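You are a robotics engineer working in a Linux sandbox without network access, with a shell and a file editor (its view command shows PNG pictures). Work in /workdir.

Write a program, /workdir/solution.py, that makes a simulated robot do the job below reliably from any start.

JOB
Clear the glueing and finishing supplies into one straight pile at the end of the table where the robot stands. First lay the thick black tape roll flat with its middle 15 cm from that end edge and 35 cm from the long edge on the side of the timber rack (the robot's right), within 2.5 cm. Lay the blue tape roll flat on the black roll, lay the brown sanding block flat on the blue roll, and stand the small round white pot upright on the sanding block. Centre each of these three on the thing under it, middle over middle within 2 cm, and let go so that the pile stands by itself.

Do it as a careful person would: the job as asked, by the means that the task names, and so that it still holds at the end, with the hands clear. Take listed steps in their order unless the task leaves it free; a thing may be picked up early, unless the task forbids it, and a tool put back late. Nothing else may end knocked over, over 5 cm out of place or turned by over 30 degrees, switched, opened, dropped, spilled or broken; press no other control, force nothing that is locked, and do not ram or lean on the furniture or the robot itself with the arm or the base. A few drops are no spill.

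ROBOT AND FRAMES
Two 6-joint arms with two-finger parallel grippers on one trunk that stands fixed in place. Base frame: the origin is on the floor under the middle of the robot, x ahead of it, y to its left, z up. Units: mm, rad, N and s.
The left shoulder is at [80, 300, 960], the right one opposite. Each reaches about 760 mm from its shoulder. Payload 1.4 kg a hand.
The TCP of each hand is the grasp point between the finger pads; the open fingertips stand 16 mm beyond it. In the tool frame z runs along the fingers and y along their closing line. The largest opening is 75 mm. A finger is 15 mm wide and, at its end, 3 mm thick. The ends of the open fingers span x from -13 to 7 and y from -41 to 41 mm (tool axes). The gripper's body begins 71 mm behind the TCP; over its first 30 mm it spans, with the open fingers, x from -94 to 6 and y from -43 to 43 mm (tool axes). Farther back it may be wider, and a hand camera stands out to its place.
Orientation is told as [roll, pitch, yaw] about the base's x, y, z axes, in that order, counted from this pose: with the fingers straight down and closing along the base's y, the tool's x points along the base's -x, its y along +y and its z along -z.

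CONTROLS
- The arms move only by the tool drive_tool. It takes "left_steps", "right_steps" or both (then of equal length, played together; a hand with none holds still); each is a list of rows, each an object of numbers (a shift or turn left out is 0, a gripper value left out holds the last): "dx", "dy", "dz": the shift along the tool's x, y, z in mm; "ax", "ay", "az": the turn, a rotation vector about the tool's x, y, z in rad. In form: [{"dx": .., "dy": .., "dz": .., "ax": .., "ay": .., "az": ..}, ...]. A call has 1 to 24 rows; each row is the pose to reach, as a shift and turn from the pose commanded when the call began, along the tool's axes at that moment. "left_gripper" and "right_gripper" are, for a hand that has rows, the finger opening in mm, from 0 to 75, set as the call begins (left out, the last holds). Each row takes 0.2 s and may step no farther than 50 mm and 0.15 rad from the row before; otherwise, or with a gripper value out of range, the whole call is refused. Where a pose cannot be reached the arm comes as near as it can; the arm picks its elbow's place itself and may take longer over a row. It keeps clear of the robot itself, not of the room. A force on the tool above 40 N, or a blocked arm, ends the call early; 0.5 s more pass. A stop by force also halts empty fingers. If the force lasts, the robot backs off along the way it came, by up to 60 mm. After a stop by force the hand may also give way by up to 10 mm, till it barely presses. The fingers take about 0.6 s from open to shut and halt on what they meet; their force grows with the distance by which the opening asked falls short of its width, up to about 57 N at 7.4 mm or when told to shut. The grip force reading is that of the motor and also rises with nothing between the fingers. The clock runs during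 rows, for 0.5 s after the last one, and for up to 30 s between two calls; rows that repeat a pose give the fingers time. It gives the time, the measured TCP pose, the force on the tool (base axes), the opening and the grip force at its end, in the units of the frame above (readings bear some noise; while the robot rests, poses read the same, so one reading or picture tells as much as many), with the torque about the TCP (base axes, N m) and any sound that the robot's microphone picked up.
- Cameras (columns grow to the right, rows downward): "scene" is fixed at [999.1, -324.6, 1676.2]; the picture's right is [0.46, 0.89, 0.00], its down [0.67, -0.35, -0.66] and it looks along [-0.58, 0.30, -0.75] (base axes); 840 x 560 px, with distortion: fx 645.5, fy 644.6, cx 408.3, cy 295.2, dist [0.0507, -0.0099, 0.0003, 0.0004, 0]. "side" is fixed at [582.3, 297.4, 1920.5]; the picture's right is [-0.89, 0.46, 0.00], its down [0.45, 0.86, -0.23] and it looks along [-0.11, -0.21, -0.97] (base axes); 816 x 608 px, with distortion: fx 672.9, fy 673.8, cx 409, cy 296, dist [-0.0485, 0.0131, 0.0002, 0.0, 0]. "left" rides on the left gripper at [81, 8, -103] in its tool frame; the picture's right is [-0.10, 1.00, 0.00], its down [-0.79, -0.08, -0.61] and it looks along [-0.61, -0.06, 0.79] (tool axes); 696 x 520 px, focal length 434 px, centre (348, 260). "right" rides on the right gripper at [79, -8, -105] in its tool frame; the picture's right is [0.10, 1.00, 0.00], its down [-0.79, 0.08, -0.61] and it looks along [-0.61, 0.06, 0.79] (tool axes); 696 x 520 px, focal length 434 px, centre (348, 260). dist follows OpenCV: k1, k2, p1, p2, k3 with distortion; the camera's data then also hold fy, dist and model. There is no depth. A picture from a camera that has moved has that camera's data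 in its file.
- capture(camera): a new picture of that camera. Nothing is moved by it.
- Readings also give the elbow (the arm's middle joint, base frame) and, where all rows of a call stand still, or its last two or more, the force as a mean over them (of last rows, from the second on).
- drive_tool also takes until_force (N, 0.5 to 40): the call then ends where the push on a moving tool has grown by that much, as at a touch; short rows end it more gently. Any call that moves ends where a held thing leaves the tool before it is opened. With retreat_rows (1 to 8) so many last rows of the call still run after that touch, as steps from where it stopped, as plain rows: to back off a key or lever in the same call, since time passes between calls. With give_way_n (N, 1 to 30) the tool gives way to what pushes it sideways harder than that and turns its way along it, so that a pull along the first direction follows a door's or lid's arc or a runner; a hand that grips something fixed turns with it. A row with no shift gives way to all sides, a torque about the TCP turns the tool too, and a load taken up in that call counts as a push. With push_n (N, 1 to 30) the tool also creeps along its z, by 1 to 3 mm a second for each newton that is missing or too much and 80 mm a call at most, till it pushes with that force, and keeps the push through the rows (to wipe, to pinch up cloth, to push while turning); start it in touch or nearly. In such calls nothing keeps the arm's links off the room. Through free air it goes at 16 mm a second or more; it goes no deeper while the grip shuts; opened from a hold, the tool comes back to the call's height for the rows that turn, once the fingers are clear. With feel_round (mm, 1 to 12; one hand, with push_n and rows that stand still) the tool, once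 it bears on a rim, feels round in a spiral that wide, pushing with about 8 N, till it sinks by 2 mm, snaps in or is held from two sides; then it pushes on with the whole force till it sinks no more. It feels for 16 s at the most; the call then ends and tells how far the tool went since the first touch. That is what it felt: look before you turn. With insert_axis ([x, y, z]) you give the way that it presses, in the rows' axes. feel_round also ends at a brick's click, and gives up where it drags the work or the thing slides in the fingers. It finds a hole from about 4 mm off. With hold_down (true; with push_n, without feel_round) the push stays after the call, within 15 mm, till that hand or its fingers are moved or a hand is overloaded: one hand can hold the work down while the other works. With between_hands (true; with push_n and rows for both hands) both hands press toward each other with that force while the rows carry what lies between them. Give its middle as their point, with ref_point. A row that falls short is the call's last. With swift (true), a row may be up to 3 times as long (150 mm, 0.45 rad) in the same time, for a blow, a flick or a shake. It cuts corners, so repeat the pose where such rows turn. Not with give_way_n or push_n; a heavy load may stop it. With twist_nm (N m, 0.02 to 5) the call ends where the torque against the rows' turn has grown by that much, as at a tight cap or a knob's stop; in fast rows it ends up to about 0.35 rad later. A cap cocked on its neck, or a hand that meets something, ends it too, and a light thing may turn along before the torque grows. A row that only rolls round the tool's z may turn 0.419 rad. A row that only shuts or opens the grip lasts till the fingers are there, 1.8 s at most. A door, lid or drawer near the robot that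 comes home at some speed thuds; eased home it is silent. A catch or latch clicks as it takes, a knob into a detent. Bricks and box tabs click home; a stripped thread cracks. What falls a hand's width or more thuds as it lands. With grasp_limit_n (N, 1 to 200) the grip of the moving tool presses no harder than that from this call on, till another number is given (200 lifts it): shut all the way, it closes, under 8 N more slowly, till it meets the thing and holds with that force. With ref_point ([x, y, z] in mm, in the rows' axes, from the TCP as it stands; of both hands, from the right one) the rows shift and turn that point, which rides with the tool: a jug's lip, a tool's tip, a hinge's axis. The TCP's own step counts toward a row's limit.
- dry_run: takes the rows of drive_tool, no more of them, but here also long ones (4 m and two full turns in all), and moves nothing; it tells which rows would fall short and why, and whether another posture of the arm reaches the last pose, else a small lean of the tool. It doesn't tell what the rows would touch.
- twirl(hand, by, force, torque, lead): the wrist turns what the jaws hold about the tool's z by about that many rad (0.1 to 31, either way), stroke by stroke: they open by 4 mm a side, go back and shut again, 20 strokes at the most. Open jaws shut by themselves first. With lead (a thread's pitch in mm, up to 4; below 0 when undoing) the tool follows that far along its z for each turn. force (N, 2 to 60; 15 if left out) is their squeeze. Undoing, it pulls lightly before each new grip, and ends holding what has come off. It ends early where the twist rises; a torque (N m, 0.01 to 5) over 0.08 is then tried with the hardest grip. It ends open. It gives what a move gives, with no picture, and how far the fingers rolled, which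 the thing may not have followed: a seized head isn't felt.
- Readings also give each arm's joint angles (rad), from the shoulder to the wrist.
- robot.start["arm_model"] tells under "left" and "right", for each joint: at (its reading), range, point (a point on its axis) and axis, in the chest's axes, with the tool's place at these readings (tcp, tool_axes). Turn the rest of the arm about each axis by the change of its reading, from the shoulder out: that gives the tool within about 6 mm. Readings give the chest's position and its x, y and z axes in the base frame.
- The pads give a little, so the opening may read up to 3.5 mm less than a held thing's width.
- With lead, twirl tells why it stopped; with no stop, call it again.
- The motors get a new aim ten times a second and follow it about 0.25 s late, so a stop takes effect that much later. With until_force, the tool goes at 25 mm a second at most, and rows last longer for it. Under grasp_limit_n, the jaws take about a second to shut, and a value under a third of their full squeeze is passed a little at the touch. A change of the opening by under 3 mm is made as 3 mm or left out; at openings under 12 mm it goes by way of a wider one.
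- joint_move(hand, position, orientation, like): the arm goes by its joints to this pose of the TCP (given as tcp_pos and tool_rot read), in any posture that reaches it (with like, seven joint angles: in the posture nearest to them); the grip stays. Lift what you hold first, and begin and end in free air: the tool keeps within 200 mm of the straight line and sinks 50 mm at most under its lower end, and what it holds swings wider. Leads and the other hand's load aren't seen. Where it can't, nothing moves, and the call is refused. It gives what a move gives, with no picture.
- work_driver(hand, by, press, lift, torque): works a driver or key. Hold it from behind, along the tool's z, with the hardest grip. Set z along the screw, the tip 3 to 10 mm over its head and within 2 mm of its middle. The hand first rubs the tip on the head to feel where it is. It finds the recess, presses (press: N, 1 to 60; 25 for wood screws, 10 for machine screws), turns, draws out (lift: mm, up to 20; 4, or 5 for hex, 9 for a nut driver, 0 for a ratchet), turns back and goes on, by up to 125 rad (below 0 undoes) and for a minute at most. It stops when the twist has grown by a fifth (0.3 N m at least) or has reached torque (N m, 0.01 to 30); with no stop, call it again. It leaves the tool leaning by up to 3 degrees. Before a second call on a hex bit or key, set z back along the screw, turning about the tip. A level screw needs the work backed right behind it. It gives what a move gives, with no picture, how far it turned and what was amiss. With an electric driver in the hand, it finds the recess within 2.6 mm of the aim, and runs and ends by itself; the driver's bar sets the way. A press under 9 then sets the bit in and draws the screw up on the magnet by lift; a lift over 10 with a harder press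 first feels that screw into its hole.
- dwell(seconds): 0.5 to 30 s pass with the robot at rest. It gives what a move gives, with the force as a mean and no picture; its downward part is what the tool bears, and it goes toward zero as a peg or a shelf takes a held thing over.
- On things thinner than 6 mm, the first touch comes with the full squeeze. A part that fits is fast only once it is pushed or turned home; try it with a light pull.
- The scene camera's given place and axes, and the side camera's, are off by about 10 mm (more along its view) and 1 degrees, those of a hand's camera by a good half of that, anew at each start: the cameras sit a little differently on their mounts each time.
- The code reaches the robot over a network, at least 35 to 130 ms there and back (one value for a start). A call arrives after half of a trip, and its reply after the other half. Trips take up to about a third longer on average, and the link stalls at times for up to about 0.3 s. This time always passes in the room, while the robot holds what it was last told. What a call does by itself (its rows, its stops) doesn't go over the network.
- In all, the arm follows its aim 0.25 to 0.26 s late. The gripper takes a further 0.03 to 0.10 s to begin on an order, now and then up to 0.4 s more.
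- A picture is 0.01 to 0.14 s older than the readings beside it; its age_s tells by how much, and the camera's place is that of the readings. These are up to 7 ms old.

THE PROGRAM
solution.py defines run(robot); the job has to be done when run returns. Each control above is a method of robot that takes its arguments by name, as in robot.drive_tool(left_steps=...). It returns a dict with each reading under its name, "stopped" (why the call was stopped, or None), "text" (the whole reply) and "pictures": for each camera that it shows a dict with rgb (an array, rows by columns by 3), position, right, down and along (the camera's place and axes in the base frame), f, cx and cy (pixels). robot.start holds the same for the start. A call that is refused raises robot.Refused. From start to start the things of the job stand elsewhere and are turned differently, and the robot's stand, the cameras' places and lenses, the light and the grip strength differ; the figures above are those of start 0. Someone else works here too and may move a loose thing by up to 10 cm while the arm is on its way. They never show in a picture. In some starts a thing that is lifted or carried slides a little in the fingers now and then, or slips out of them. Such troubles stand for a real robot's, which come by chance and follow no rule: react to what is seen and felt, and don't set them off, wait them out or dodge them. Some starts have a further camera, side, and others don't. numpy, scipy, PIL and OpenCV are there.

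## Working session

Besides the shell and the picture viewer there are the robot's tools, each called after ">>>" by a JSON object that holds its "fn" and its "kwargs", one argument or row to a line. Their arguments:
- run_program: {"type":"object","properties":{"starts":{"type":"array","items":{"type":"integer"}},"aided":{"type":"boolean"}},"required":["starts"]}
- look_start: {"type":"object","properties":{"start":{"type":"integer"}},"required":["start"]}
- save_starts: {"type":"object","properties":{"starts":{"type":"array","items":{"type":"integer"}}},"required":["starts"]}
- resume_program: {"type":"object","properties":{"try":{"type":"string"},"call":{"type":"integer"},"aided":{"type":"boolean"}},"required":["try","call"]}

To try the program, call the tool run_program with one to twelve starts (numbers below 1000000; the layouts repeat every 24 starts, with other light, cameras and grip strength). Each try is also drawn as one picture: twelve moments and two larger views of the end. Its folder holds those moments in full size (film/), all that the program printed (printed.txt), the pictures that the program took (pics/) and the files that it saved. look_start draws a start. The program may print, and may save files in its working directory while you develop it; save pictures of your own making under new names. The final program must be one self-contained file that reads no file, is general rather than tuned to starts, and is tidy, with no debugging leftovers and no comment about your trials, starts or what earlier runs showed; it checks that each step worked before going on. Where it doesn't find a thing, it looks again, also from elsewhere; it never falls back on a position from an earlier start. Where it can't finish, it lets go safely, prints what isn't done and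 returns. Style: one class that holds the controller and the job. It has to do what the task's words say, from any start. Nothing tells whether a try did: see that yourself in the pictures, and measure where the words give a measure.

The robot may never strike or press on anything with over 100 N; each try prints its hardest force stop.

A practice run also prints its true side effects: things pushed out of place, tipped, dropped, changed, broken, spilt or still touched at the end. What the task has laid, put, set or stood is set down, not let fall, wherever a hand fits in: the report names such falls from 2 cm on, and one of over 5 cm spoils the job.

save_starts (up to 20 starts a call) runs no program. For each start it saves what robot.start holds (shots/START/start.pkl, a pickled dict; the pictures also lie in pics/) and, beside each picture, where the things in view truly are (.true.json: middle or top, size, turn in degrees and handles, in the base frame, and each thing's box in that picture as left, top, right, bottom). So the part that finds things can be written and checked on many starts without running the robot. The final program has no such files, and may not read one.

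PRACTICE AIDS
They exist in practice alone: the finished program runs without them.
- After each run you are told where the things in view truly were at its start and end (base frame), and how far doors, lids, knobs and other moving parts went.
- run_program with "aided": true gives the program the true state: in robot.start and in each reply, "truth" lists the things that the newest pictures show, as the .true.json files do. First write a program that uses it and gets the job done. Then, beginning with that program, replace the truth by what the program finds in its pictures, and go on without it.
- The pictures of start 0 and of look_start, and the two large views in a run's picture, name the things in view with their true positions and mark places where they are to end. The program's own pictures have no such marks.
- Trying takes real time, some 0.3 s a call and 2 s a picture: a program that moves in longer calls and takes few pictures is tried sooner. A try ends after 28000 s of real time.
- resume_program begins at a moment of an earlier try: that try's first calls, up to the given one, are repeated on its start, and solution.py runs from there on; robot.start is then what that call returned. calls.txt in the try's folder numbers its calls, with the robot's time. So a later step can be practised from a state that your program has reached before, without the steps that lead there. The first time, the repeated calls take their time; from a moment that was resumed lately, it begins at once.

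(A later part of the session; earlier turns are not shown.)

```bash
cd /workdir/dev; wc -l p*.py; cat p0_head.py p1_geom.py
```

```text
   53 p0_head.py
  166 p1_geom.py
  407 p2_vision.py
  115 p3_plan.py
  530 p4_job.py
 1271 total
"""Piles up a black tape roll, a blue tape roll, a sanding block and a pot at the near end of the table.

Lengths are in mm and angles in rad, in the robot's base frame. Every thing has a shape model that is fitted to
the edges in the pictures. All cameras together give the layout; the hand's own camera guides each grip and each
setting down, since the arms' readings are not exact.
"""
from types import SimpleNamespace as Record

import cv2
import numpy as np
from scipy.ndimage import maximum_filter1d, uniform_filter1d
from scipy.sparse import coo_matrix
from scipy.sparse.csgraph import dijkstra
from scipy.spatial.transform import Rotation

DEG = np.pi / 180
UP = np.array([0.0, 0.0, 1.0])
TOOL_DOWN = np.diag([-1.0, 1.0, -1.0])
HANDS = ("right", "left")
TABLE_TOP = 900.0
FROM_END_EDGE, FROM_LONG_EDGE = 150.0, 350.0

BLACK, BLUE, BLOCK, POT = ORDER = ("black tape roll", "blue tape roll", "sanding block", "white pot")
DRILL, TABLE = "drill", "table"

# Round things: (radius, height) along the outside. wall: radius at which they are pinched; depth: how far the
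# fingertips go below the top; opening: finger gap on the way in; play: how far the open fingers may be off to
# one side; held: finger gaps that show a good grip.
SHAPES = {
    BLACK: Record(height=48.0, radius=57.5, profile=[(57.5, 0), (57.5, 48)], core=39.7, wall=46.0,
                  depth=27.0, opening=56.0, play=6.0, held=(13.0, 36.0)),
    BLUE: Record(height=25.0, radius=56.0, profile=[(56.0, 0), (56.0, 25)], core=39.7, wall=46.0,
                 depth=19.0, opening=52.0, play=6.0, held=(12.0, 33.0)),
    BLOCK: Record(height=30.0, radius=63.0, half=np.array([55.0, 31.0]), core=None, wall=0.0,
                  depth=23.0, opening=75.0, play=3.0, held=(54.0, 68.0)),
    POT: Record(height=45.0, radius=42.0, profile=[(35.3, 0), (36.0, 3), (41.8, 44.7)], core=None,
                wall=38.0, depth=21.0, opening=38.0, play=4.0, held=(1.2, 18.0)),
}
# The drill as boxes (middle, half sizes), with x towards its chuck: battery, handle, head, chuck.
DRILL_BOXES = np.array([[(0, 0, 30), (56, 37, 30)], [(-18, 0, 115), (38, 19, 55)],
                        [(-12, 0, 198), (72, 31, 33)], [(110, 0, 198), (50, 22, 22)]], float)
BLOCK_CHAMFER, POT_INNER_RIM = 3.0, 39.7
CAMERA_PLACE, CAMERA_ROOT = np.array([86.0, 0.0, -114.0]), np.array([-43.0, 0.0, -135.0])

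PITCHES = np.arange(24, 59, 2.5) * DEG
HEADINGS = np.arange(-120, 121, 8) * DEG
SLANT = 0.55            # a hand comes in and leaves along a line that leans back by this much per mm of height
HOVER = 20.0            # room under the fingertips, or under a load, before going down
SLACK = 12.0            # what the joints' friction swallows of a lift that follows a descent
IN_PLACE = 12.0         # a thing this near its place is left there
EASY, TOO_HARD = 2.0, 14.0      # costs of a move, as given by `strain`
MOST_MOVES = 24
FAINTEST_EDGE = 0.012


# ---------------------------------------------------------------- geometry

def turn(vector):
    return Rotation.from_rotvec(vector).as_matrix()


def turn_vector(matrix):
    return Rotation.from_matrix(matrix).as_rotvec()


def squared(axes):
    """The axes freed of rounding errors."""
    return turn(turn_vector(axes))


def angle_between(axes, other):
    return np.arccos(np.clip(((axes * other).sum((-2, -1)) - 1) / 2, -1, 1))


def length(vectors):
    return np.linalg.norm(vectors, axis=-1)


def wrap(angle, period=2 * np.pi):
    return (angle + period / 2) % period - period / 2


def level(heading):
    """Unit vectors in the table's plane."""
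    return np.stack([np.cos(heading), np.sin(heading), np.zeros_like(heading)], -1)


def heading_of(axes):
    return np.arctan2(-axes[..., 0, 1], axes[..., 1, 1])


def tool_axes(heading, pitch):
    """Fingers that close level and point along `heading`, raised from straight down by `pitch`."""
    heading, pitch = np.broadcast_arrays(np.asarray(heading, float), np.asarray(pitch, float))
    ahead, cos, sin = level(heading), np.cos(pitch)[..., None], np.sin(pitch)[..., None]
    return np.stack([-cos * ahead - sin * UP, level(heading + np.pi / 2), sin * ahead - cos * UP], -1)


def body(name, position, heading=0.0):
    """A rigid thing; its position is the middle of its underside."""
    return Record(name=name, position=np.array(position, float), axes=turn(heading * UP))


def pose_of(position, axes):
    return Record(position=np.array(position, float), axes=np.array(axes, float))


def seen_from(frame, thing):
    """The thing's pose in another pose's coordinates."""
    return Record(name=thing.name, position=(thing.position - frame.position) @ frame.axes,
                  axes=squared(frame.axes.T @ thing.axes))


def carried_by(frame, thing):
    return Record(**{**vars(thing), "position": frame.position + frame.axes @ thing.position,
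                     "axes": frame.axes @ thing.axes})


def middle(thing):
    return thing.position + thing.axes[:, 2] * SHAPES[thing.name].height / 2


def circle(radius, height, count):
    return radius * level(np.arange(count) * 2 * np.pi / count) + height * UP


def box_corners(centre, half):
    return np.array(centre) + np.array(half) * [(x, y, z) for x in (-1, 1) for y in (-1, 1) for z in (-1, 1)]


def vertices(name, count):
    """Points in a thing's own frame whose convex hull is its shape."""
    shape = SHAPES[name]
    if name != BLOCK:
        return np.vstack([circle(radius, height, count) for radius, height in shape.profile])
    half = np.r_[shape.half, shape.height / 2]
    return np.vstack([box_corners(half * UP, half - BLOCK_CHAMFER * (1 - face)) for face in np.eye(3)])


def filled(corners):
    """Points spread over a convex part, given its corners."""
    first, second = np.triu_indices(len(corners), 1)
    between = [corners[first] + (corners[second] - corners[first]) * t for t in (0.25, 0.5, 0.75)]
    points = np.vstack([corners, *between])
    return points[np.unique(np.round(points / 11), axis=0, return_index=True)[1]]


def distance_to(thing, points):
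    """Signed distance from points to a thing's solid shape."""
    local = (points - thing.position) @ thing.axes
    if thing.name == TABLE:
        beyond = [local * [-1, -1, 1]]
    elif thing.name == DRILL:
        beyond = [abs(local - centre) - half for centre, half in DRILL_BOXES]
    else:
        shape = SHAPES[thing.name]
        upward = abs(local[..., 2:] - shape.height / 2) - shape.height / 2
        across = abs(local[..., :2]) - shape.half if thing.name == BLOCK else \
            length(local[..., :2])[..., None] - shape.radius
        beyond = [np.concatenate([across, upward], -1)]
    return np.min([length(np.maximum(b, 0)) + np.minimum(b.max(-1), 0) for b in beyond], 0)


def finger_parts(gap):
    """Both fingers as convex parts in the tool's frame."""
    sections = [(-9, 2.5, 15), (-28, 7, -14), (-60, 24, -56), (-94, 24, -70)]
    parts = []
    for side in (-1, 1):
        rings = [[(x, side * (gap / 2 + y), z) for x in (8, far) for y in (0, thick)] for far, thick, z in sections]
        parts += [np.array(a + b, float) for a, b in zip(rings, rings[1:])]
    return parts


def palm_part(gap):
    return box_corners((-43, 0, -84), (51, max(45, gap / 2 + 24), 18))


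def arm_dimensions(model, chest):
    """Link lengths and joint ranges, as angles between the links, from the robot's own description of an arm."""
    point, axis = np.array(model["point"]) + chest, np.array(model["axis"])
    ranges = np.array(model["range"]) - np.array(model["at"])[:, None]
    ahead = np.cross(axis[1], UP)
    wrist = point[6] + axis[6] * ((point[5] - point[6]) @ axis[6])
    links = np.diff([point[1], point[3], point[4], wrist], axis=0)
    rise = np.arctan2(links[:, 2], links @ ahead)
    return Record(base=np.array([*point[0, :2], point[1, 2]]), offset=(point[1] - point[0]) @ ahead,
                  camera=CAMERA_PLACE, links=length(links),
                  wrist=np.array(model["tool_axes"]) @ (wrist - chest - model["tcp"]),
                  ranges=[ranges[1] - rise[0], ranges[3] + rise[0] - rise[1], ranges[4] + rise[1] - rise[2],
                          np.array(model["range"][5]) - np.pi / 2, np.array(model["range"][6])])


def posture(arm, position, axes):
    """For tool poses: the reserve of reach (below 0: out of reach), and balls (centres, radii) round the links."""
    wrist = position + axes @ arm.wrist
    swing = np.arctan2(*(wrist - arm.base).T[1::-1])
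    ahead, across = level(swing), level(swing + np.pi / 2)
    fingers = axes[..., 2]
    sideways = (fingers * across).sum(-1)
    last = fingers - sideways[:, None] * across
    last /= length(last)[:, None]
    shoulder, bend = arm.base + arm.offset * ahead, wrist - arm.links[2] * last
    span = bend - shoulder
    upper, fore, reach = arm.links[0], arm.links[1], length(span)
    lift = np.arccos(np.clip((upper ** 2 + reach ** 2 - fore ** 2) / (2 * upper * reach), -1, 1))
    rise = np.arctan2(span[:, 2], (span * ahead).sum(-1)) + lift
    elbow = shoulder + upper * (np.cos(rise)[:, None] * ahead + np.sin(rise)[:, None] * UP)
    rises = [rise] + [np.arctan2(link[:, 2], (link * ahead).sum(-1)) for link in (bend - elbow, last)]
    under = np.cross(across, last)
    roll = np.arctan2((axes[..., 1] * under).sum(-1), (axes[..., 0] * under).sum(-1))
    angles = [-rises[0], rises[0] - rises[1], rises[1] - rises[2], np.arcsin(sideways.clip(-1, 1)), roll]
    reserve = np.min([upper + fore - reach] + [200 * np.minimum(angle - low, high - angle)
                                               for angle, (low, high) in zip(angles, arm.ranges)], 0)
    chain = [(shoulder, elbow, 8, 42), (elbow, bend, 8, 42), (bend, wrist + 60 * fingers, 5, 34),
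             (wrist - 52 * under, wrist - 62 * under, 2, 40)]
    balls = [(a + (b - a) * t, radius) for a, b, count, radius in chain for t in np.linspace(0, 1, count)]
    balls += [(position + axes @ (arm.camera + t * (CAMERA_ROOT - arm.camera)), 8 if t else 19)
              for t in np.linspace(0, 0.8, 7)]
    return reserve, np.stack([centre for centre, _ in balls], 1), np.array([radius for _, radius in balls], float)
```

View /tmp/a.png

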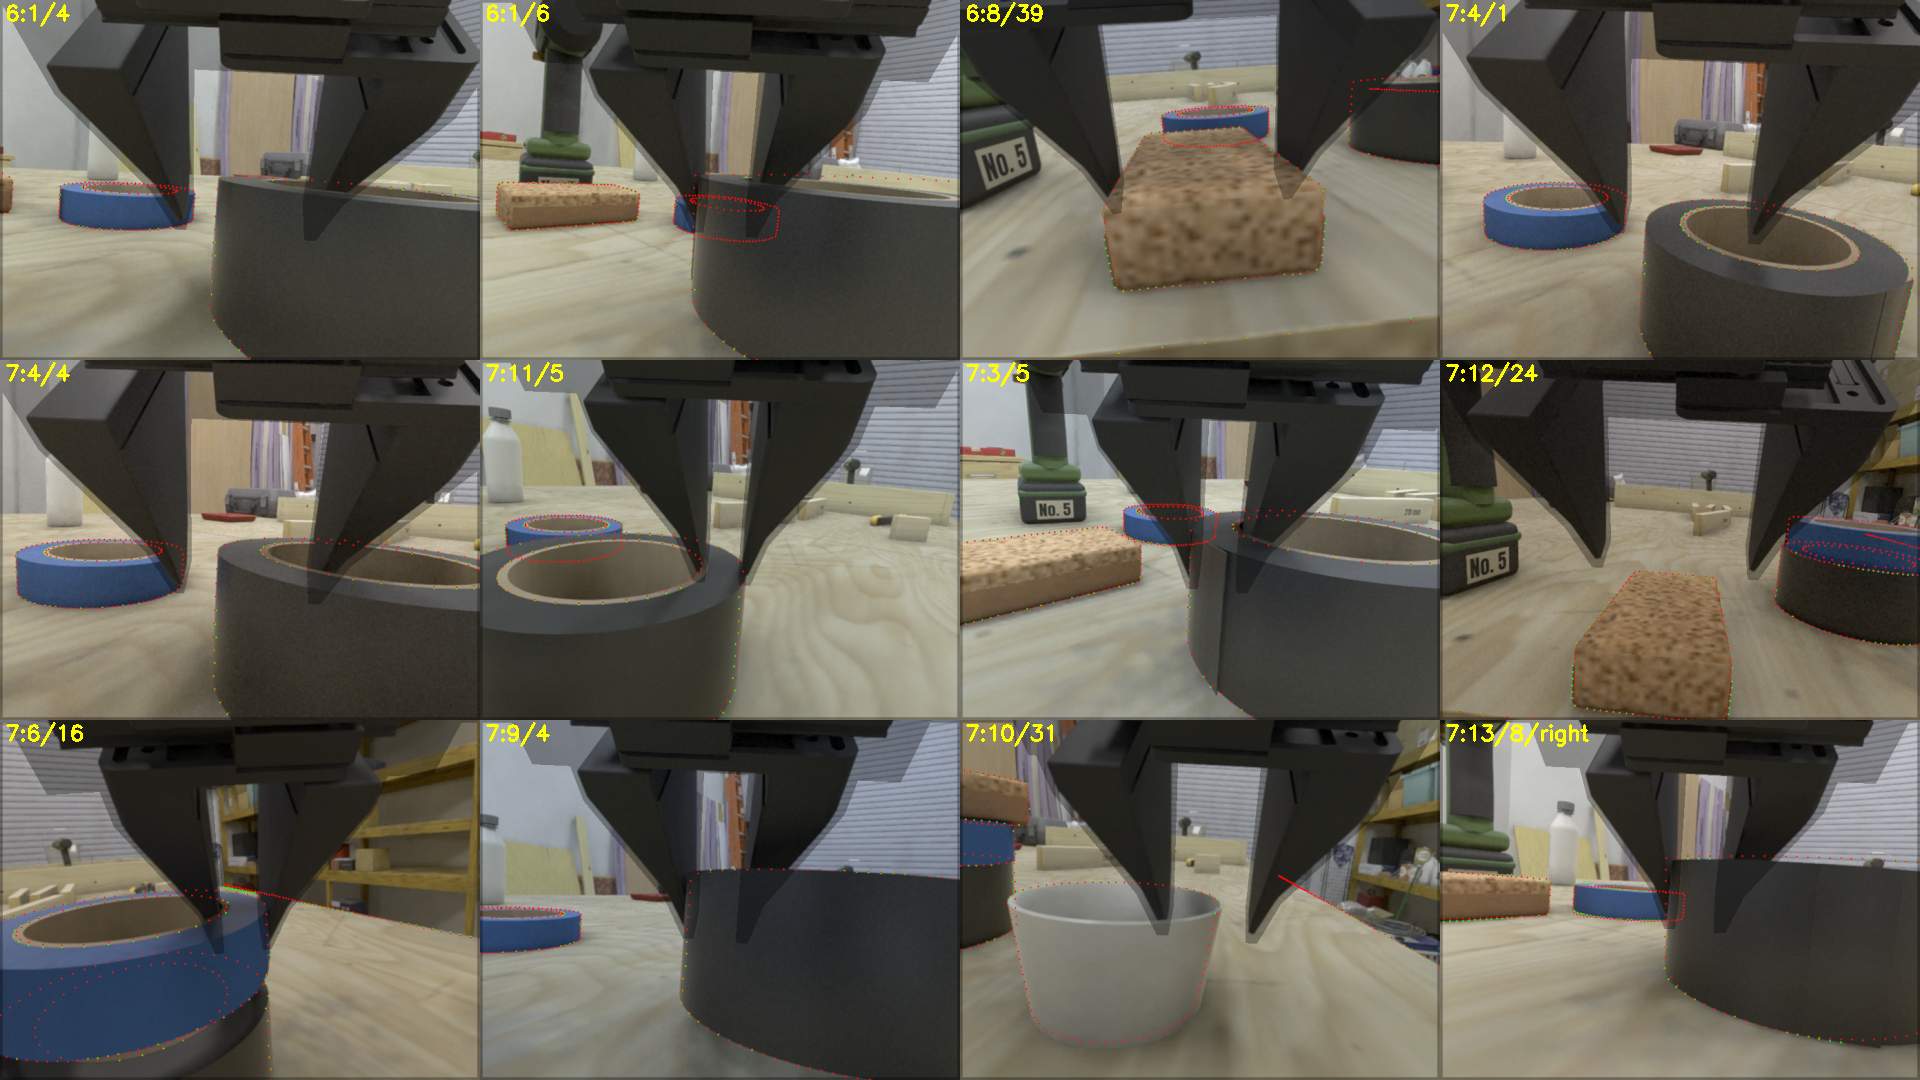

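```bash
cd /workdir/dev; cat p2_vision.py
```

```text
# ---------------------------------------------------------------- pictures

def ramp(values, none, full):
    return np.clip((values - none) / (full - none), 0, 1)


def camera_pose(picture):
    return pose_of(picture["position"], squared(np.transpose([picture["right"], picture["down"], picture["along"]])))


def view_of(picture, pose):
    """A picture with its camera; the columns of the pose's axes are right, down and along."""
    rgb = cv2.GaussianBlur(picture["rgb"].astype(np.float32), (0, 0), 0.7)
    return Record(position=pose.position.copy(), axes=pose.axes.copy(), rgb=rgb,
                  free=np.ones(rgb.shape[:2], np.float32), centre=np.array([picture["cx"], picture["cy"]]),
                  focal=np.array([picture["f"], picture.get("fy", picture["f"])]),
                  dist=np.array(picture.get("dist", np.zeros(5)), float))


def project(view, points):
    """Pixels of points, and their depths. What lies behind the camera lands far outside the picture."""
    local = (points - view.position) @ view.axes
    depth = local[..., 2]
    flat = local[..., :2] / np.maximum(depth, 1)[..., None]
    if view.dist.any():
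        k1, k2, p1, p2, k3 = view.dist
        x, y = np.clip(flat[..., 0], -1, 1), np.clip(flat[..., 1], -1, 1)
        r2 = x * x + y * y
        flat = flat * (1 + r2 * (k1 + r2 * (k2 + r2 * k3)))[..., None] + np.stack(
            [2 * p1 * x * y + p2 * (r2 + 2 * x * x), p1 * (r2 + 2 * y * y) + 2 * p2 * x * y], -1)
    return np.clip(flat * view.focal + view.centre, -2e4, 2e4), depth


def sample(image, pixels):
    """Values of an image at pixels; 0 outside it."""
    flat = pixels.reshape(-1, 2).astype(np.float32)
    grid = np.pad(flat, ((0, 512 - len(flat) % 512), (0, 0))).reshape(-1, 512, 2)
    values = cv2.remap(image, grid, None, cv2.INTER_LINEAR).reshape(-1, *image.shape[2:])
    return values[:len(flat)].reshape(pixels.shape[:-1] + image.shape[2:])


def mask_out(view, parts, centres, radii):
    """Marks the robot's own convex parts and balls as hiding the picture."""
    for part in parts:
        pixels, depth = project(view, part)
        if depth.min() > 10:
            cv2.fillConvexPoly(view.free, cv2.convexHull(pixels.astype(np.int32)), 0)
    for pixel, depth, radius in zip(*project(view, centres), radii):
        if depth > 2 * radius:
            cv2.circle(view.free, tuple(pixel.astype(int).tolist()), int(radius * view.focal[0] / depth), 0, -1)
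    view.free = cv2.erode(view.free, np.ones((5, 5), np.uint8), borderValue=0)


def tones(rgb):
    """Brightness, blue against yellow, and red against green, all as logarithms."""
    log = np.log(rgb + 6)
    return np.stack([log.mean(-1), log[..., 2] - log[..., :2].mean(-1), log[..., 0] - log[..., 1]], -1)


def table_tone(view):
    """The colour of the table ahead of the robot, or None if too little of it shows."""
    points = np.stack(np.meshgrid(np.arange(480, 860, 10.0), np.arange(-240, 420, 10.0), TABLE_TOP), -1)
    pixels = project(view, points.reshape(-1, 3))[0]
    seen = tones(sample(view.rgb, pixels[sample(view.free, pixels) > 0.99]))
    if len(seen) < 100:
        return None
    return np.median(seen[seen[:, 0] >= np.percentile(seen[:, 0], 30)], 0)


def likeness(view, wood):
    """For each thing a map, from 0 to 1, of how much a pixel has its colour, judged against the table's."""
    light, blue, red = np.moveaxis(tones(view.rgb) - wood.astype(np.float32), -1, 0)
    is_blue = ramp(blue, 0.33, 0.48) * ramp(red, -0.08, -0.14)
    is_green = ramp(red, -0.12, -0.18) * ramp(blue, 0.12, 0.04)
    dark = np.maximum(ramp(light, -0.85, -1.15), ramp(light, -0.35, -0.55) * ramp(blue, 0.06, 0.12))
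    return {BLUE: is_blue, DRILL: is_green,
            BLACK: dark * ramp(red, -0.16, -0.11) * ramp(red, 0.14, 0.09) * ramp(blue, -0.14, -0.06),
            BLOCK: ramp(red, 0.08, 0.13) * ramp(red, 0.5, 0.4),
            POT: ramp(blue, 0.04, 0.13) * ramp(blue, 0.4, 0.3) * ramp(light, -1.05, -0.7) * ramp(red, -0.16, -0.11),
            TABLE: ramp(red, -0.06, -0.03) * ramp(red, 0.11, 0.07) * ramp(blue, 0.14, 0.08)
            * ramp(blue, -0.24, -0.15) * ramp(light, -1.0, -0.6)}


def hidden(view, points, thing, others):
    """Which points of a thing lie behind one of the others."""
    things = [other for other in others if other.name != thing.name]
    way = view.position - points
    steps = np.minimum(np.arange(3, 330, 9.0), length(way)[:, None])
    rays = points[:, None] + steps[..., None] * (way / length(way)[:, None])[:, None]
    return np.any([np.zeros(len(points), bool)] + [(distance_to(t, rays) < 0.5).any(1) for t in things], 0)


def normals_of(view, points, tangents, outward):
    """Unit normals in the picture to a curve, on the side that `outward` points to."""
    pixels = project(view, points)[0]
    along = project(view, points + 0.1 * tangents)[0] - pixels
    normals = along[:, ::-1] * [-1, 1] / np.maximum(length(along), 1e-9)[:, None]
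    return normals * np.sign((normals * (project(view, points + 0.1 * outward)[0] - pixels)).sum(1))[:, None]


def outline(view, thing):
    """Points on the edges that a thing shows (in its own frame) and the picture's normals that lead out of it.

    Also tells which of them lie on the pot's near rim, where only the brightness changes.
    """
    def placed(points):
        return thing.position + points @ thing.axes.T

    if thing.name == TABLE:
        steps = np.arange(10, 800, 10.0)[:, None]
        along = np.repeat(np.eye(3)[:2], len(steps), 0)
        points = along * np.tile(steps, (2, 1))
        normals = normals_of(view, placed(points), along @ thing.axes.T, -along[:, [1, 0, 2]] @ thing.axes.T)
        return points, normals, np.zeros(len(points), bool)
    shape, corners = SHAPES[thing.name], vertices(thing.name, 72)
    pixels, depth = project(view, placed(corners))
    if depth.min() < 15:
        return np.zeros((0, 3)), np.zeros((0, 2)), np.zeros(0, bool)
    hull = cv2.convexHull(pixels.astype(np.float32), returnPoints=False)[:, 0]
    sides = pixels[np.roll(hull, -1)] - pixels[hull]
    ends = np.cumsum(length(sides))
    marks = (np.arange(80) + 0.5) * ends[-1] / 80
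    side = np.searchsorted(ends, marks)
    left = ((ends[side] - marks) / length(sides)[side])[:, None]
    points = left * corners[hull[side]] + (1 - left) * corners[np.roll(hull, -1)[side]]
    normals = sides[side, ::-1] * [1, -1] / length(sides)[side, None]
    normals *= np.sign(((pixels[hull[side]] - pixels.mean(0)) * normals).sum(1))[:, None]
    eye = (view.position - thing.position) @ thing.axes - shape.height * UP
    inner = np.zeros((0, 3))
    if shape.core and eye[2] > 0.08 * length(eye):
        inner = circle(shape.core, shape.height, 36)
    if thing.name == POT and eye[2] > 0.2 * length(eye):
        inner = circle(POT_INNER_RIM, shape.height, 72)
        inner = inner[inner[:, :2] @ eye[:2] > 0.3 * POT_INNER_RIM * length(eye[:2])]
        distinct = points[:, 2] > 0.7 * shape.height
        points, normals = points[distinct], normals[distinct]
    inward = -inner * [1, 1, 0] @ thing.axes.T / 40
    normals = np.vstack([normals, normals_of(view, placed(inner), np.cross(thing.axes[:, 2], inward), inward)])
    return np.vstack([points, inner]), normals, (np.arange(len(normals)) >= len(points)) & (thing.name == POT)


def scan(view, like, pixels, normals, span, rim):
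    """Along each normal: offsets, the contrast there, and how well the colour `like` ends there (on a rim: darkens)."""
    offsets = np.arange(-span - 2.5, span + 2.6, 0.5)
    lines = pixels[:, None] + normals[:, None] * offsets[:, None]
    rgb, inside, free = sample(view.rgb, lines), sample(like, lines), sample(view.free, lines)
    brightness = uniform_filter1d(rgb.mean(2), 21, axis=1)[:, 5:-5, None]
    change = (rgb[:, 6:-4] - rgb[:, 4:-6]) / (brightness + 15)
    grey, rim = change.mean(-1), np.reshape(rim, (-1, 1))
    contrast = np.where(rim, (-grey).clip(0), np.hypot(grey, 2.5 * length(change - grey[..., None])))
    score = contrast * np.where(rim, inside[:, 10:], inside[:, :-10] * (1 - 0.85 * inside[:, 10:]))
    return offsets[5:-5], contrast, score * free[:, :-10] * free[:, 10:]


def find_edges(view, like, pixels, normals, span, rim=False):
    """The best edge along each normal, and whether there is one."""
    offsets, contrast, score = scan(view, like, pixels, normals, span, rim)
    rows = np.arange(len(pixels))
    best = (score * (1 - 0.3 * abs(offsets) / span)).argmax(1)
    around = np.clip(best[:, None] + np.arange(-3, 4), 0, len(offsets) - 1)
    weights = contrast[rows[:, None], around]
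    weights = np.maximum(weights - 0.6 * weights.max(1)[:, None], 0) + 1e-9
    offset = (weights * offsets[around]).sum(1) / weights.sum(1)
    return pixels + normals * offset[:, None], score[rows, best] > FAINTEST_EDGE


def match(view, thing, span, others=()):
    """Pairs the visible points of a thing's outline with edges in the picture."""
    points, normals, rim = outline(view, thing)
    placed = thing.position + points @ thing.axes.T
    pixels = project(view, placed)[0]
    visible = np.all([sample(view.free, pixels + side * normals) > 0.99 for side in (-3, 3)], 0)
    visible[visible] = ~hidden(view, placed[visible], thing, others)
    edges, found = find_edges(view, view.like[thing.name], pixels[visible], normals[visible], span, rim[visible])
    near = max(1.5, 0.8 * view.focal[0] / length(thing.position - view.position))
    close = found & (length(edges - pixels[visible]) < near)
    return Record(view=view, thing=thing, points=points[visible][found], normals=normals[visible][found],
                  edges=edges[found], seen=visible.sum() / max(len(visible), 1),
                  support=close.sum() / max(visible.sum(), 1))


def pinned(pairs, thing):
    """A match of a thing's copy, made over to the thing itself."""
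    spin = heading_of(thing.axes.T @ pairs.thing.axes)
    spin = np.pi * np.round(spin / np.pi) if thing.name == BLOCK else spin
    return Record(**{**vars(pairs), "thing": thing, "points": pairs.points @ turn(spin * UP).T})


def loose(item, shift, swing, pivot=None, too_far=()):
    """Lets a fit move a camera or thing, by about `shift` along and `swing` about the axes through `pivot`.

    The views that are `too_far` to judge its turn only shift it.
    """
    return Record(item=item, slack=np.r_[np.broadcast_to(shift, 3), np.broadcast_to(swing, 3)].clip(1e-6),
                  pivot=np.array(item.position if pivot is None else pivot, float), moved=np.zeros(6),
                  too_far=[id(view) for view in too_far])


def budge(unknown, step):
    """Moves an unknown by a step that is given in units of its slack."""
    step, item = step * unknown.slack, unknown.item
    item.position = unknown.pivot + step[:3] + turn(step[3:]) @ (item.position - unknown.pivot)
    item.axes = turn(step[3:]) @ item.axes
    unknown.pivot += step[:3]
    unknown.moved += step / unknown.slack


def leverage(view, thing, points, normals, unknowns):
    """For points of a thing: their pixels, how far the unknowns' slack moves them along the normals, and the noise."""
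    placed = thing.position + points @ thing.axes.T
    pixels, depth = project(view, placed)
    slope = np.stack([((project(view, placed + 0.01 * step)[0] - pixels) * normals).sum(1) / 0.01
                      for step in np.eye(3)], 1)
    slopes = [((unknown.item is thing) - (unknown.item is view)) * unknown.slack
              * np.hstack([slope, np.cross(placed - unknown.pivot, slope) * (id(view) not in unknown.too_far)])
              for unknown in unknowns]
    return pixels, np.hstack(slopes), np.hypot(1.2, view.focal[0] / depth)


def adjust(matches, unknowns, tolerance, rounds=4):
    """Moves the unknown cameras and things so that the outlines lie on their edges (robust least squares)."""
    for _ in range(rounds):
        system = np.eye(6 * len(unknowns))
        pull = -np.concatenate([unknown.moved for unknown in unknowns])
        for pairs in matches:
            pixels, slopes, noise = leverage(pairs.view, pairs.thing, pairs.points, pairs.normals, unknowns)
            error = ((pairs.edges - pixels) * pairs.normals).sum(1)
            weights = 1 / (noise * (1 + (error / tolerance) ** 2)) ** 2
            system += slopes.T @ (weights[:, None] * slopes)
            pull += slopes.T @ (weights * error)
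        for unknown, step in zip(unknowns, np.linalg.solve(system, pull).reshape(-1, 6)):
            budge(unknown, step)


def search(view, things, unknown, others, span, spread):
    """Moves a camera or thing to where most of the outlines find edges, trying many starts at once."""
    slopes, options = [np.zeros((0, 6))], [np.zeros((0, 3))]
    for thing in things:
        points, normals, rim = outline(view, thing)
        pixels, slope, noise = leverage(view, thing, points, normals, [unknown])
        offsets, _, score = scan(view, view.like[thing.name], pixels, normals, span, rim)
        score[(score < maximum_filter1d(score, 13, axis=1)) | (score < 2 * FAINTEST_EDGE)] = 0
        best = np.argsort(-score, 1)[:, :3]
        useful = score.any(1) & ~hidden(view, thing.position + points @ thing.axes.T, thing, others)
        options.append((np.where(np.take_along_axis(score, best, 1), offsets[best], 1e4) / noise[:, None])[useful])
        slopes.append((slope / noise[:, None])[useful])
    slopes, options = np.vstack(slopes), np.vstack(options)
    squares = (slopes[:, :, None] * slopes[:, None]).reshape(-1, 36)
    steps = np.random.default_rng(0).normal(size=(100, 6)) * np.linspace(0, spread, 100)[:, None]
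    for tolerance in (6, 4, 3, 2, 1.5, 1, 1):
        errors = options - (steps @ slopes.T)[..., None]
        error = np.take_along_axis(errors, abs(errors).argmin(2)[..., None], 2)[..., 0]
        weights = 1 / (1 + (error / tolerance) ** 2) ** 2
        pull = (weights * error) @ slopes - 4 * (steps + unknown.moved)
        steps += np.linalg.solve((weights @ squares).reshape(-1, 6, 6) + 4 * np.eye(6), pull[..., None])[..., 0]
    budge(unknown, steps[(weights.sum(1) - length(steps + unknown.moved) ** 2).argmax()])


def fit(view, things, unknown, others, reach):
    """Fits a camera, or one thing, to a picture in which the outlines may be `reach` pixels off."""
    search(view, things, unknown, others, reach, 1.6)
    search(view, things, unknown, others, max(reach / 3, 6), 0.5)
    for span in (5, 3):
        adjust([match(view, thing, span, others) for thing in things], [unknown], 0.7 * span, 2)


def colour_scores(view, name, places, headings):
    """How well a thing's colour fills its shape, and stops there, if it stood at each of the places."""
    shape = SHAPES[name]
    outward = circle(1, 0, 16)
    rim = shape.radius * outward
    if name == BLOCK:
        rim = np.array([(x, y, 0) for x in (-1, -0.5, 0, 0.5, 1) for y in (-1, -0.4, 0.4, 1)
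                        if (abs(x) == 1) != (abs(y) == 1)])
        outward, rim = np.trunc(rim), rim * [*shape.half, 0]
    axes = Rotation.from_rotvec(headings[:, None] * UP).as_matrix().transpose(0, 2, 1)
    rim, outward = places[:, None] + rim @ axes, outward @ axes
    facing = ((view.position - rim) * outward).sum(-1, keepdims=True) > 0
    top = rim - 8 * outward + shape.height * UP
    wall = np.where(facing, rim - 5 * outward + 0.4 * shape.height * UP, top)
    centre = 0.7 * places[:, None] + 0.3 * rim + shape.height * UP
    halo = rim + 11 * outward + ~facing * shape.height * UP
    inside, outside = ([top, wall], [halo, centre[:, ::2]]) if shape.core else ([top, wall, centre], [halo])
    means = []
    for group, doubt in ((inside, 0.0), (outside, 0.3)):
        pixels = project(view, np.concatenate(group, 1))[0]
        free, like = sample(view.free, pixels), sample(view.like[name], pixels)
        spare = 0.15 * free.shape[1]
        means.append(((free * like).sum(1) + spare * doubt) / (free.sum(1) + spare))
    return means[0] - means[1]


def track(view, thing, shift, swing, others):
    """Fits a copy of a thing that is expected within about `shift` of its pose; None if it is not there."""
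    thing = Record(**vars(thing))
    unknown = loose(thing, shift, (swing, swing, 0.2 * (thing.name == BLOCK)), middle(thing))
    fit(view, [thing], unknown, others, min(2 * shift * view.focal[0] / length(middle(thing) - view.position), 70))
    result = match(view, thing, 3, others)
    result.merit = result.support * min(1, 0.5 + result.seen)
    return result if result.support > 0.55 and result.seen > 0.18 else None


def locate(view, name, places, swing, others):
    """The best fit of a thing among candidate places in one picture, or None if it is not there."""
    headings = np.arange(0, 180, 15) * DEG if name == BLOCK else np.zeros(1)
    pixels = project(view, places + SHAPES[name].height / 2 * UP)[0]
    places = places[(abs(pixels - view.centre) < view.centre + 80).all(1)]
    if not len(places):
        return None
    scores = np.array([colour_scores(view, name, places, np.full(len(places), h)) for h in headings])
    heading, score = headings[scores.argmax(0)], scores.max(0)
    results = []
    for _ in range(3):
        best = score.argmax()
        result = score[best] > 0.3 and track(view, body(name, places[best], heading[best]), 10, swing, others)
        if result and result.seen > 0.25:
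            result.merit += 0.5 * score[best]
            results.append(result)
            if result.merit > 1.1:
                break
        score[length((places - places[best])[:, :2]) < 45] = 0
    return max(results, key=lambda result: result.merit, default=None)


def grid(centre, half, step, heights=(0,)):
    """Candidate places round a centre."""
    xs, ys = (np.arange(-(h // step), h // step + 1) * step for h in np.broadcast_to(half, 2))
    return np.array(centre, float) + np.stack(np.meshgrid(xs, ys, np.array(heights, float)), -1).reshape(-1, 3)


def locate_table(views):
    """The table as a frame at its near right corner, from the two lines along which the wood ends."""
    steps, across = np.arange(0, 700, 12.0), np.arange(-260, 261, 4.0)
    best = None
    for heading in np.arange(-8, 8.1, 1) * DEG:
        origin, axes = np.array([420.0, -380.0, TABLE_TOP]), turn(heading * UP)
        corner, total = origin.copy(), []
        for normal, along, start in ((axes[:, 0], axes[:, 1], 120), (axes[:, 1], axes[:, 0], 30)):
            points = origin + across[:, None, None] * normal + (start + steps)[:, None] * along
            score = 0
            for view in views:
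                pixels = [project(view, points + side * normal)[0] for side in (6, 14, -6, -14)]
                free = np.prod([sample(view.free, p) for p in pixels], 0)
                wood = [sample(view.like[TABLE], p) for p in pixels]
                score = score + (free * (np.minimum(*wood[:2]) - np.maximum(*wood[2:]))).clip(-0.1).sum(1)
            corner += across[score.argmax()] * normal
            total.append(score.max())
        if best is None or sum(total) > sum(best[0]):
            best = total, body(TABLE, corner, heading)
    return best[1] if min(best[0]) > 5 else None


def locate_drill(views):
    """The pose at which the drill's green shell and its dark ends best cover their colours, or None."""
    shell = [(x, 24 * np.cos(a), 198 + 24 * np.sin(a)) for x in (-52, -30, 20, 42) for a in np.arange(0, 6, np.pi / 4)]
    shell += [(x, y, 50) for x in (-44, -15, 15, 42) for y in (-27, 27)]
    ends = [(x, y, 198) for x in (-80, -72, 60, 96, 108) for y in (-9, 9)]
    ends += [(x, y, 12) for x in (-52, 52) for y in (-33, 33)]

    def best_of(places, headings):
        axes = Rotation.from_rotvec(headings[:, None] * UP).as_matrix().transpose(0, 2, 1)
        score = 0
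        for points, colour, weight in ((shell, DRILL, 1), (ends, BLACK, 0.5)):
            covered, shown = 0, 0.2 * len(points)
            for view in views:
                pixels = project(view, places[:, None, None] + np.array(points, float) @ axes)[0]
                free = sample(view.free, pixels)
                covered, shown = covered + (free * sample(view.like[colour], pixels)).sum(-1), shown + free.sum(-1)
            score = score + weight * covered / shown
        place, heading = np.nonzero(score > score.max() - 0.03)
        mean = np.angle(np.exp(1j * headings[heading]).sum())
        return score.max(), body(DRILL, places[place].mean(0), mean)

    places = grid((620, 60, TABLE_TOP), (260, 560), 10)
    green = sum(sample(view.like[DRILL], project(view, places + (198 + up) * UP)[0])
                for view in views for up in (-15, 0, 15))
    if green.max() < 1:
        return None
    _, rough = best_of(places[np.argsort(-green)[:300]], np.arange(0, 360, 12) * DEG)
    score, drill = best_of(grid(rough.position, 18, 3), heading_of(rough.axes) + np.arange(-15, 16, 3) * DEG)
    return drill if score > 0.4 else None


def calibrate_on_fingers(view, gap):
    """Corrects the pose of a hand's camera, given in the tool's frame, until the fingers' outline fits."""
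    corners = np.array([(7, 21.3, -50), (7, 6.35, -14), (7, 1.75, 12.3), (7, -0.9, 12.3), (-8.4, 0, 14.3),
                        (-42, 0, -35)]) + [0, gap / 2, 0]
    points, tangents = [], []
    for side in (1, -1):
        line = corners * [1, side, 1]
        for a, b, count in zip(line, line[1:], (12, 8, 3, 5, 12)):
            points.append(a + (b - a) * np.linspace(0.15, 0.85, count)[:, None])
            tangents.append(np.tile(side * (b - a) / length(b - a), (count, 1)))
    points, tangents = np.vstack(points), np.vstack(tangents)
    light = tones(view.rgb)[..., 0]
    dark = ramp(light - np.percentile(light, 75), -0.25, -0.6)
    tool, camera = pose_of(np.zeros(3), np.eye(3)), loose(view, 5, 0.5 * DEG)
    for span in (60, 40, 25, 15, 8, 5, 3, 3):
        pixels = project(view, points)[0]
        along = project(view, points + 0.1 * tangents)[0] - pixels
        normals = along[:, ::-1] * [-1, 1] / length(along)[:, None]
        edges, found = find_edges(view, dark, pixels, normals, span)
        adjust([Record(view=view, thing=tool, points=points[found], normals=normals[found], edges=edges[found])],
               [camera], 0.7 * span)
    return np.mean(found & (length(edges - pixels) < 1.5)) > 0.7
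```

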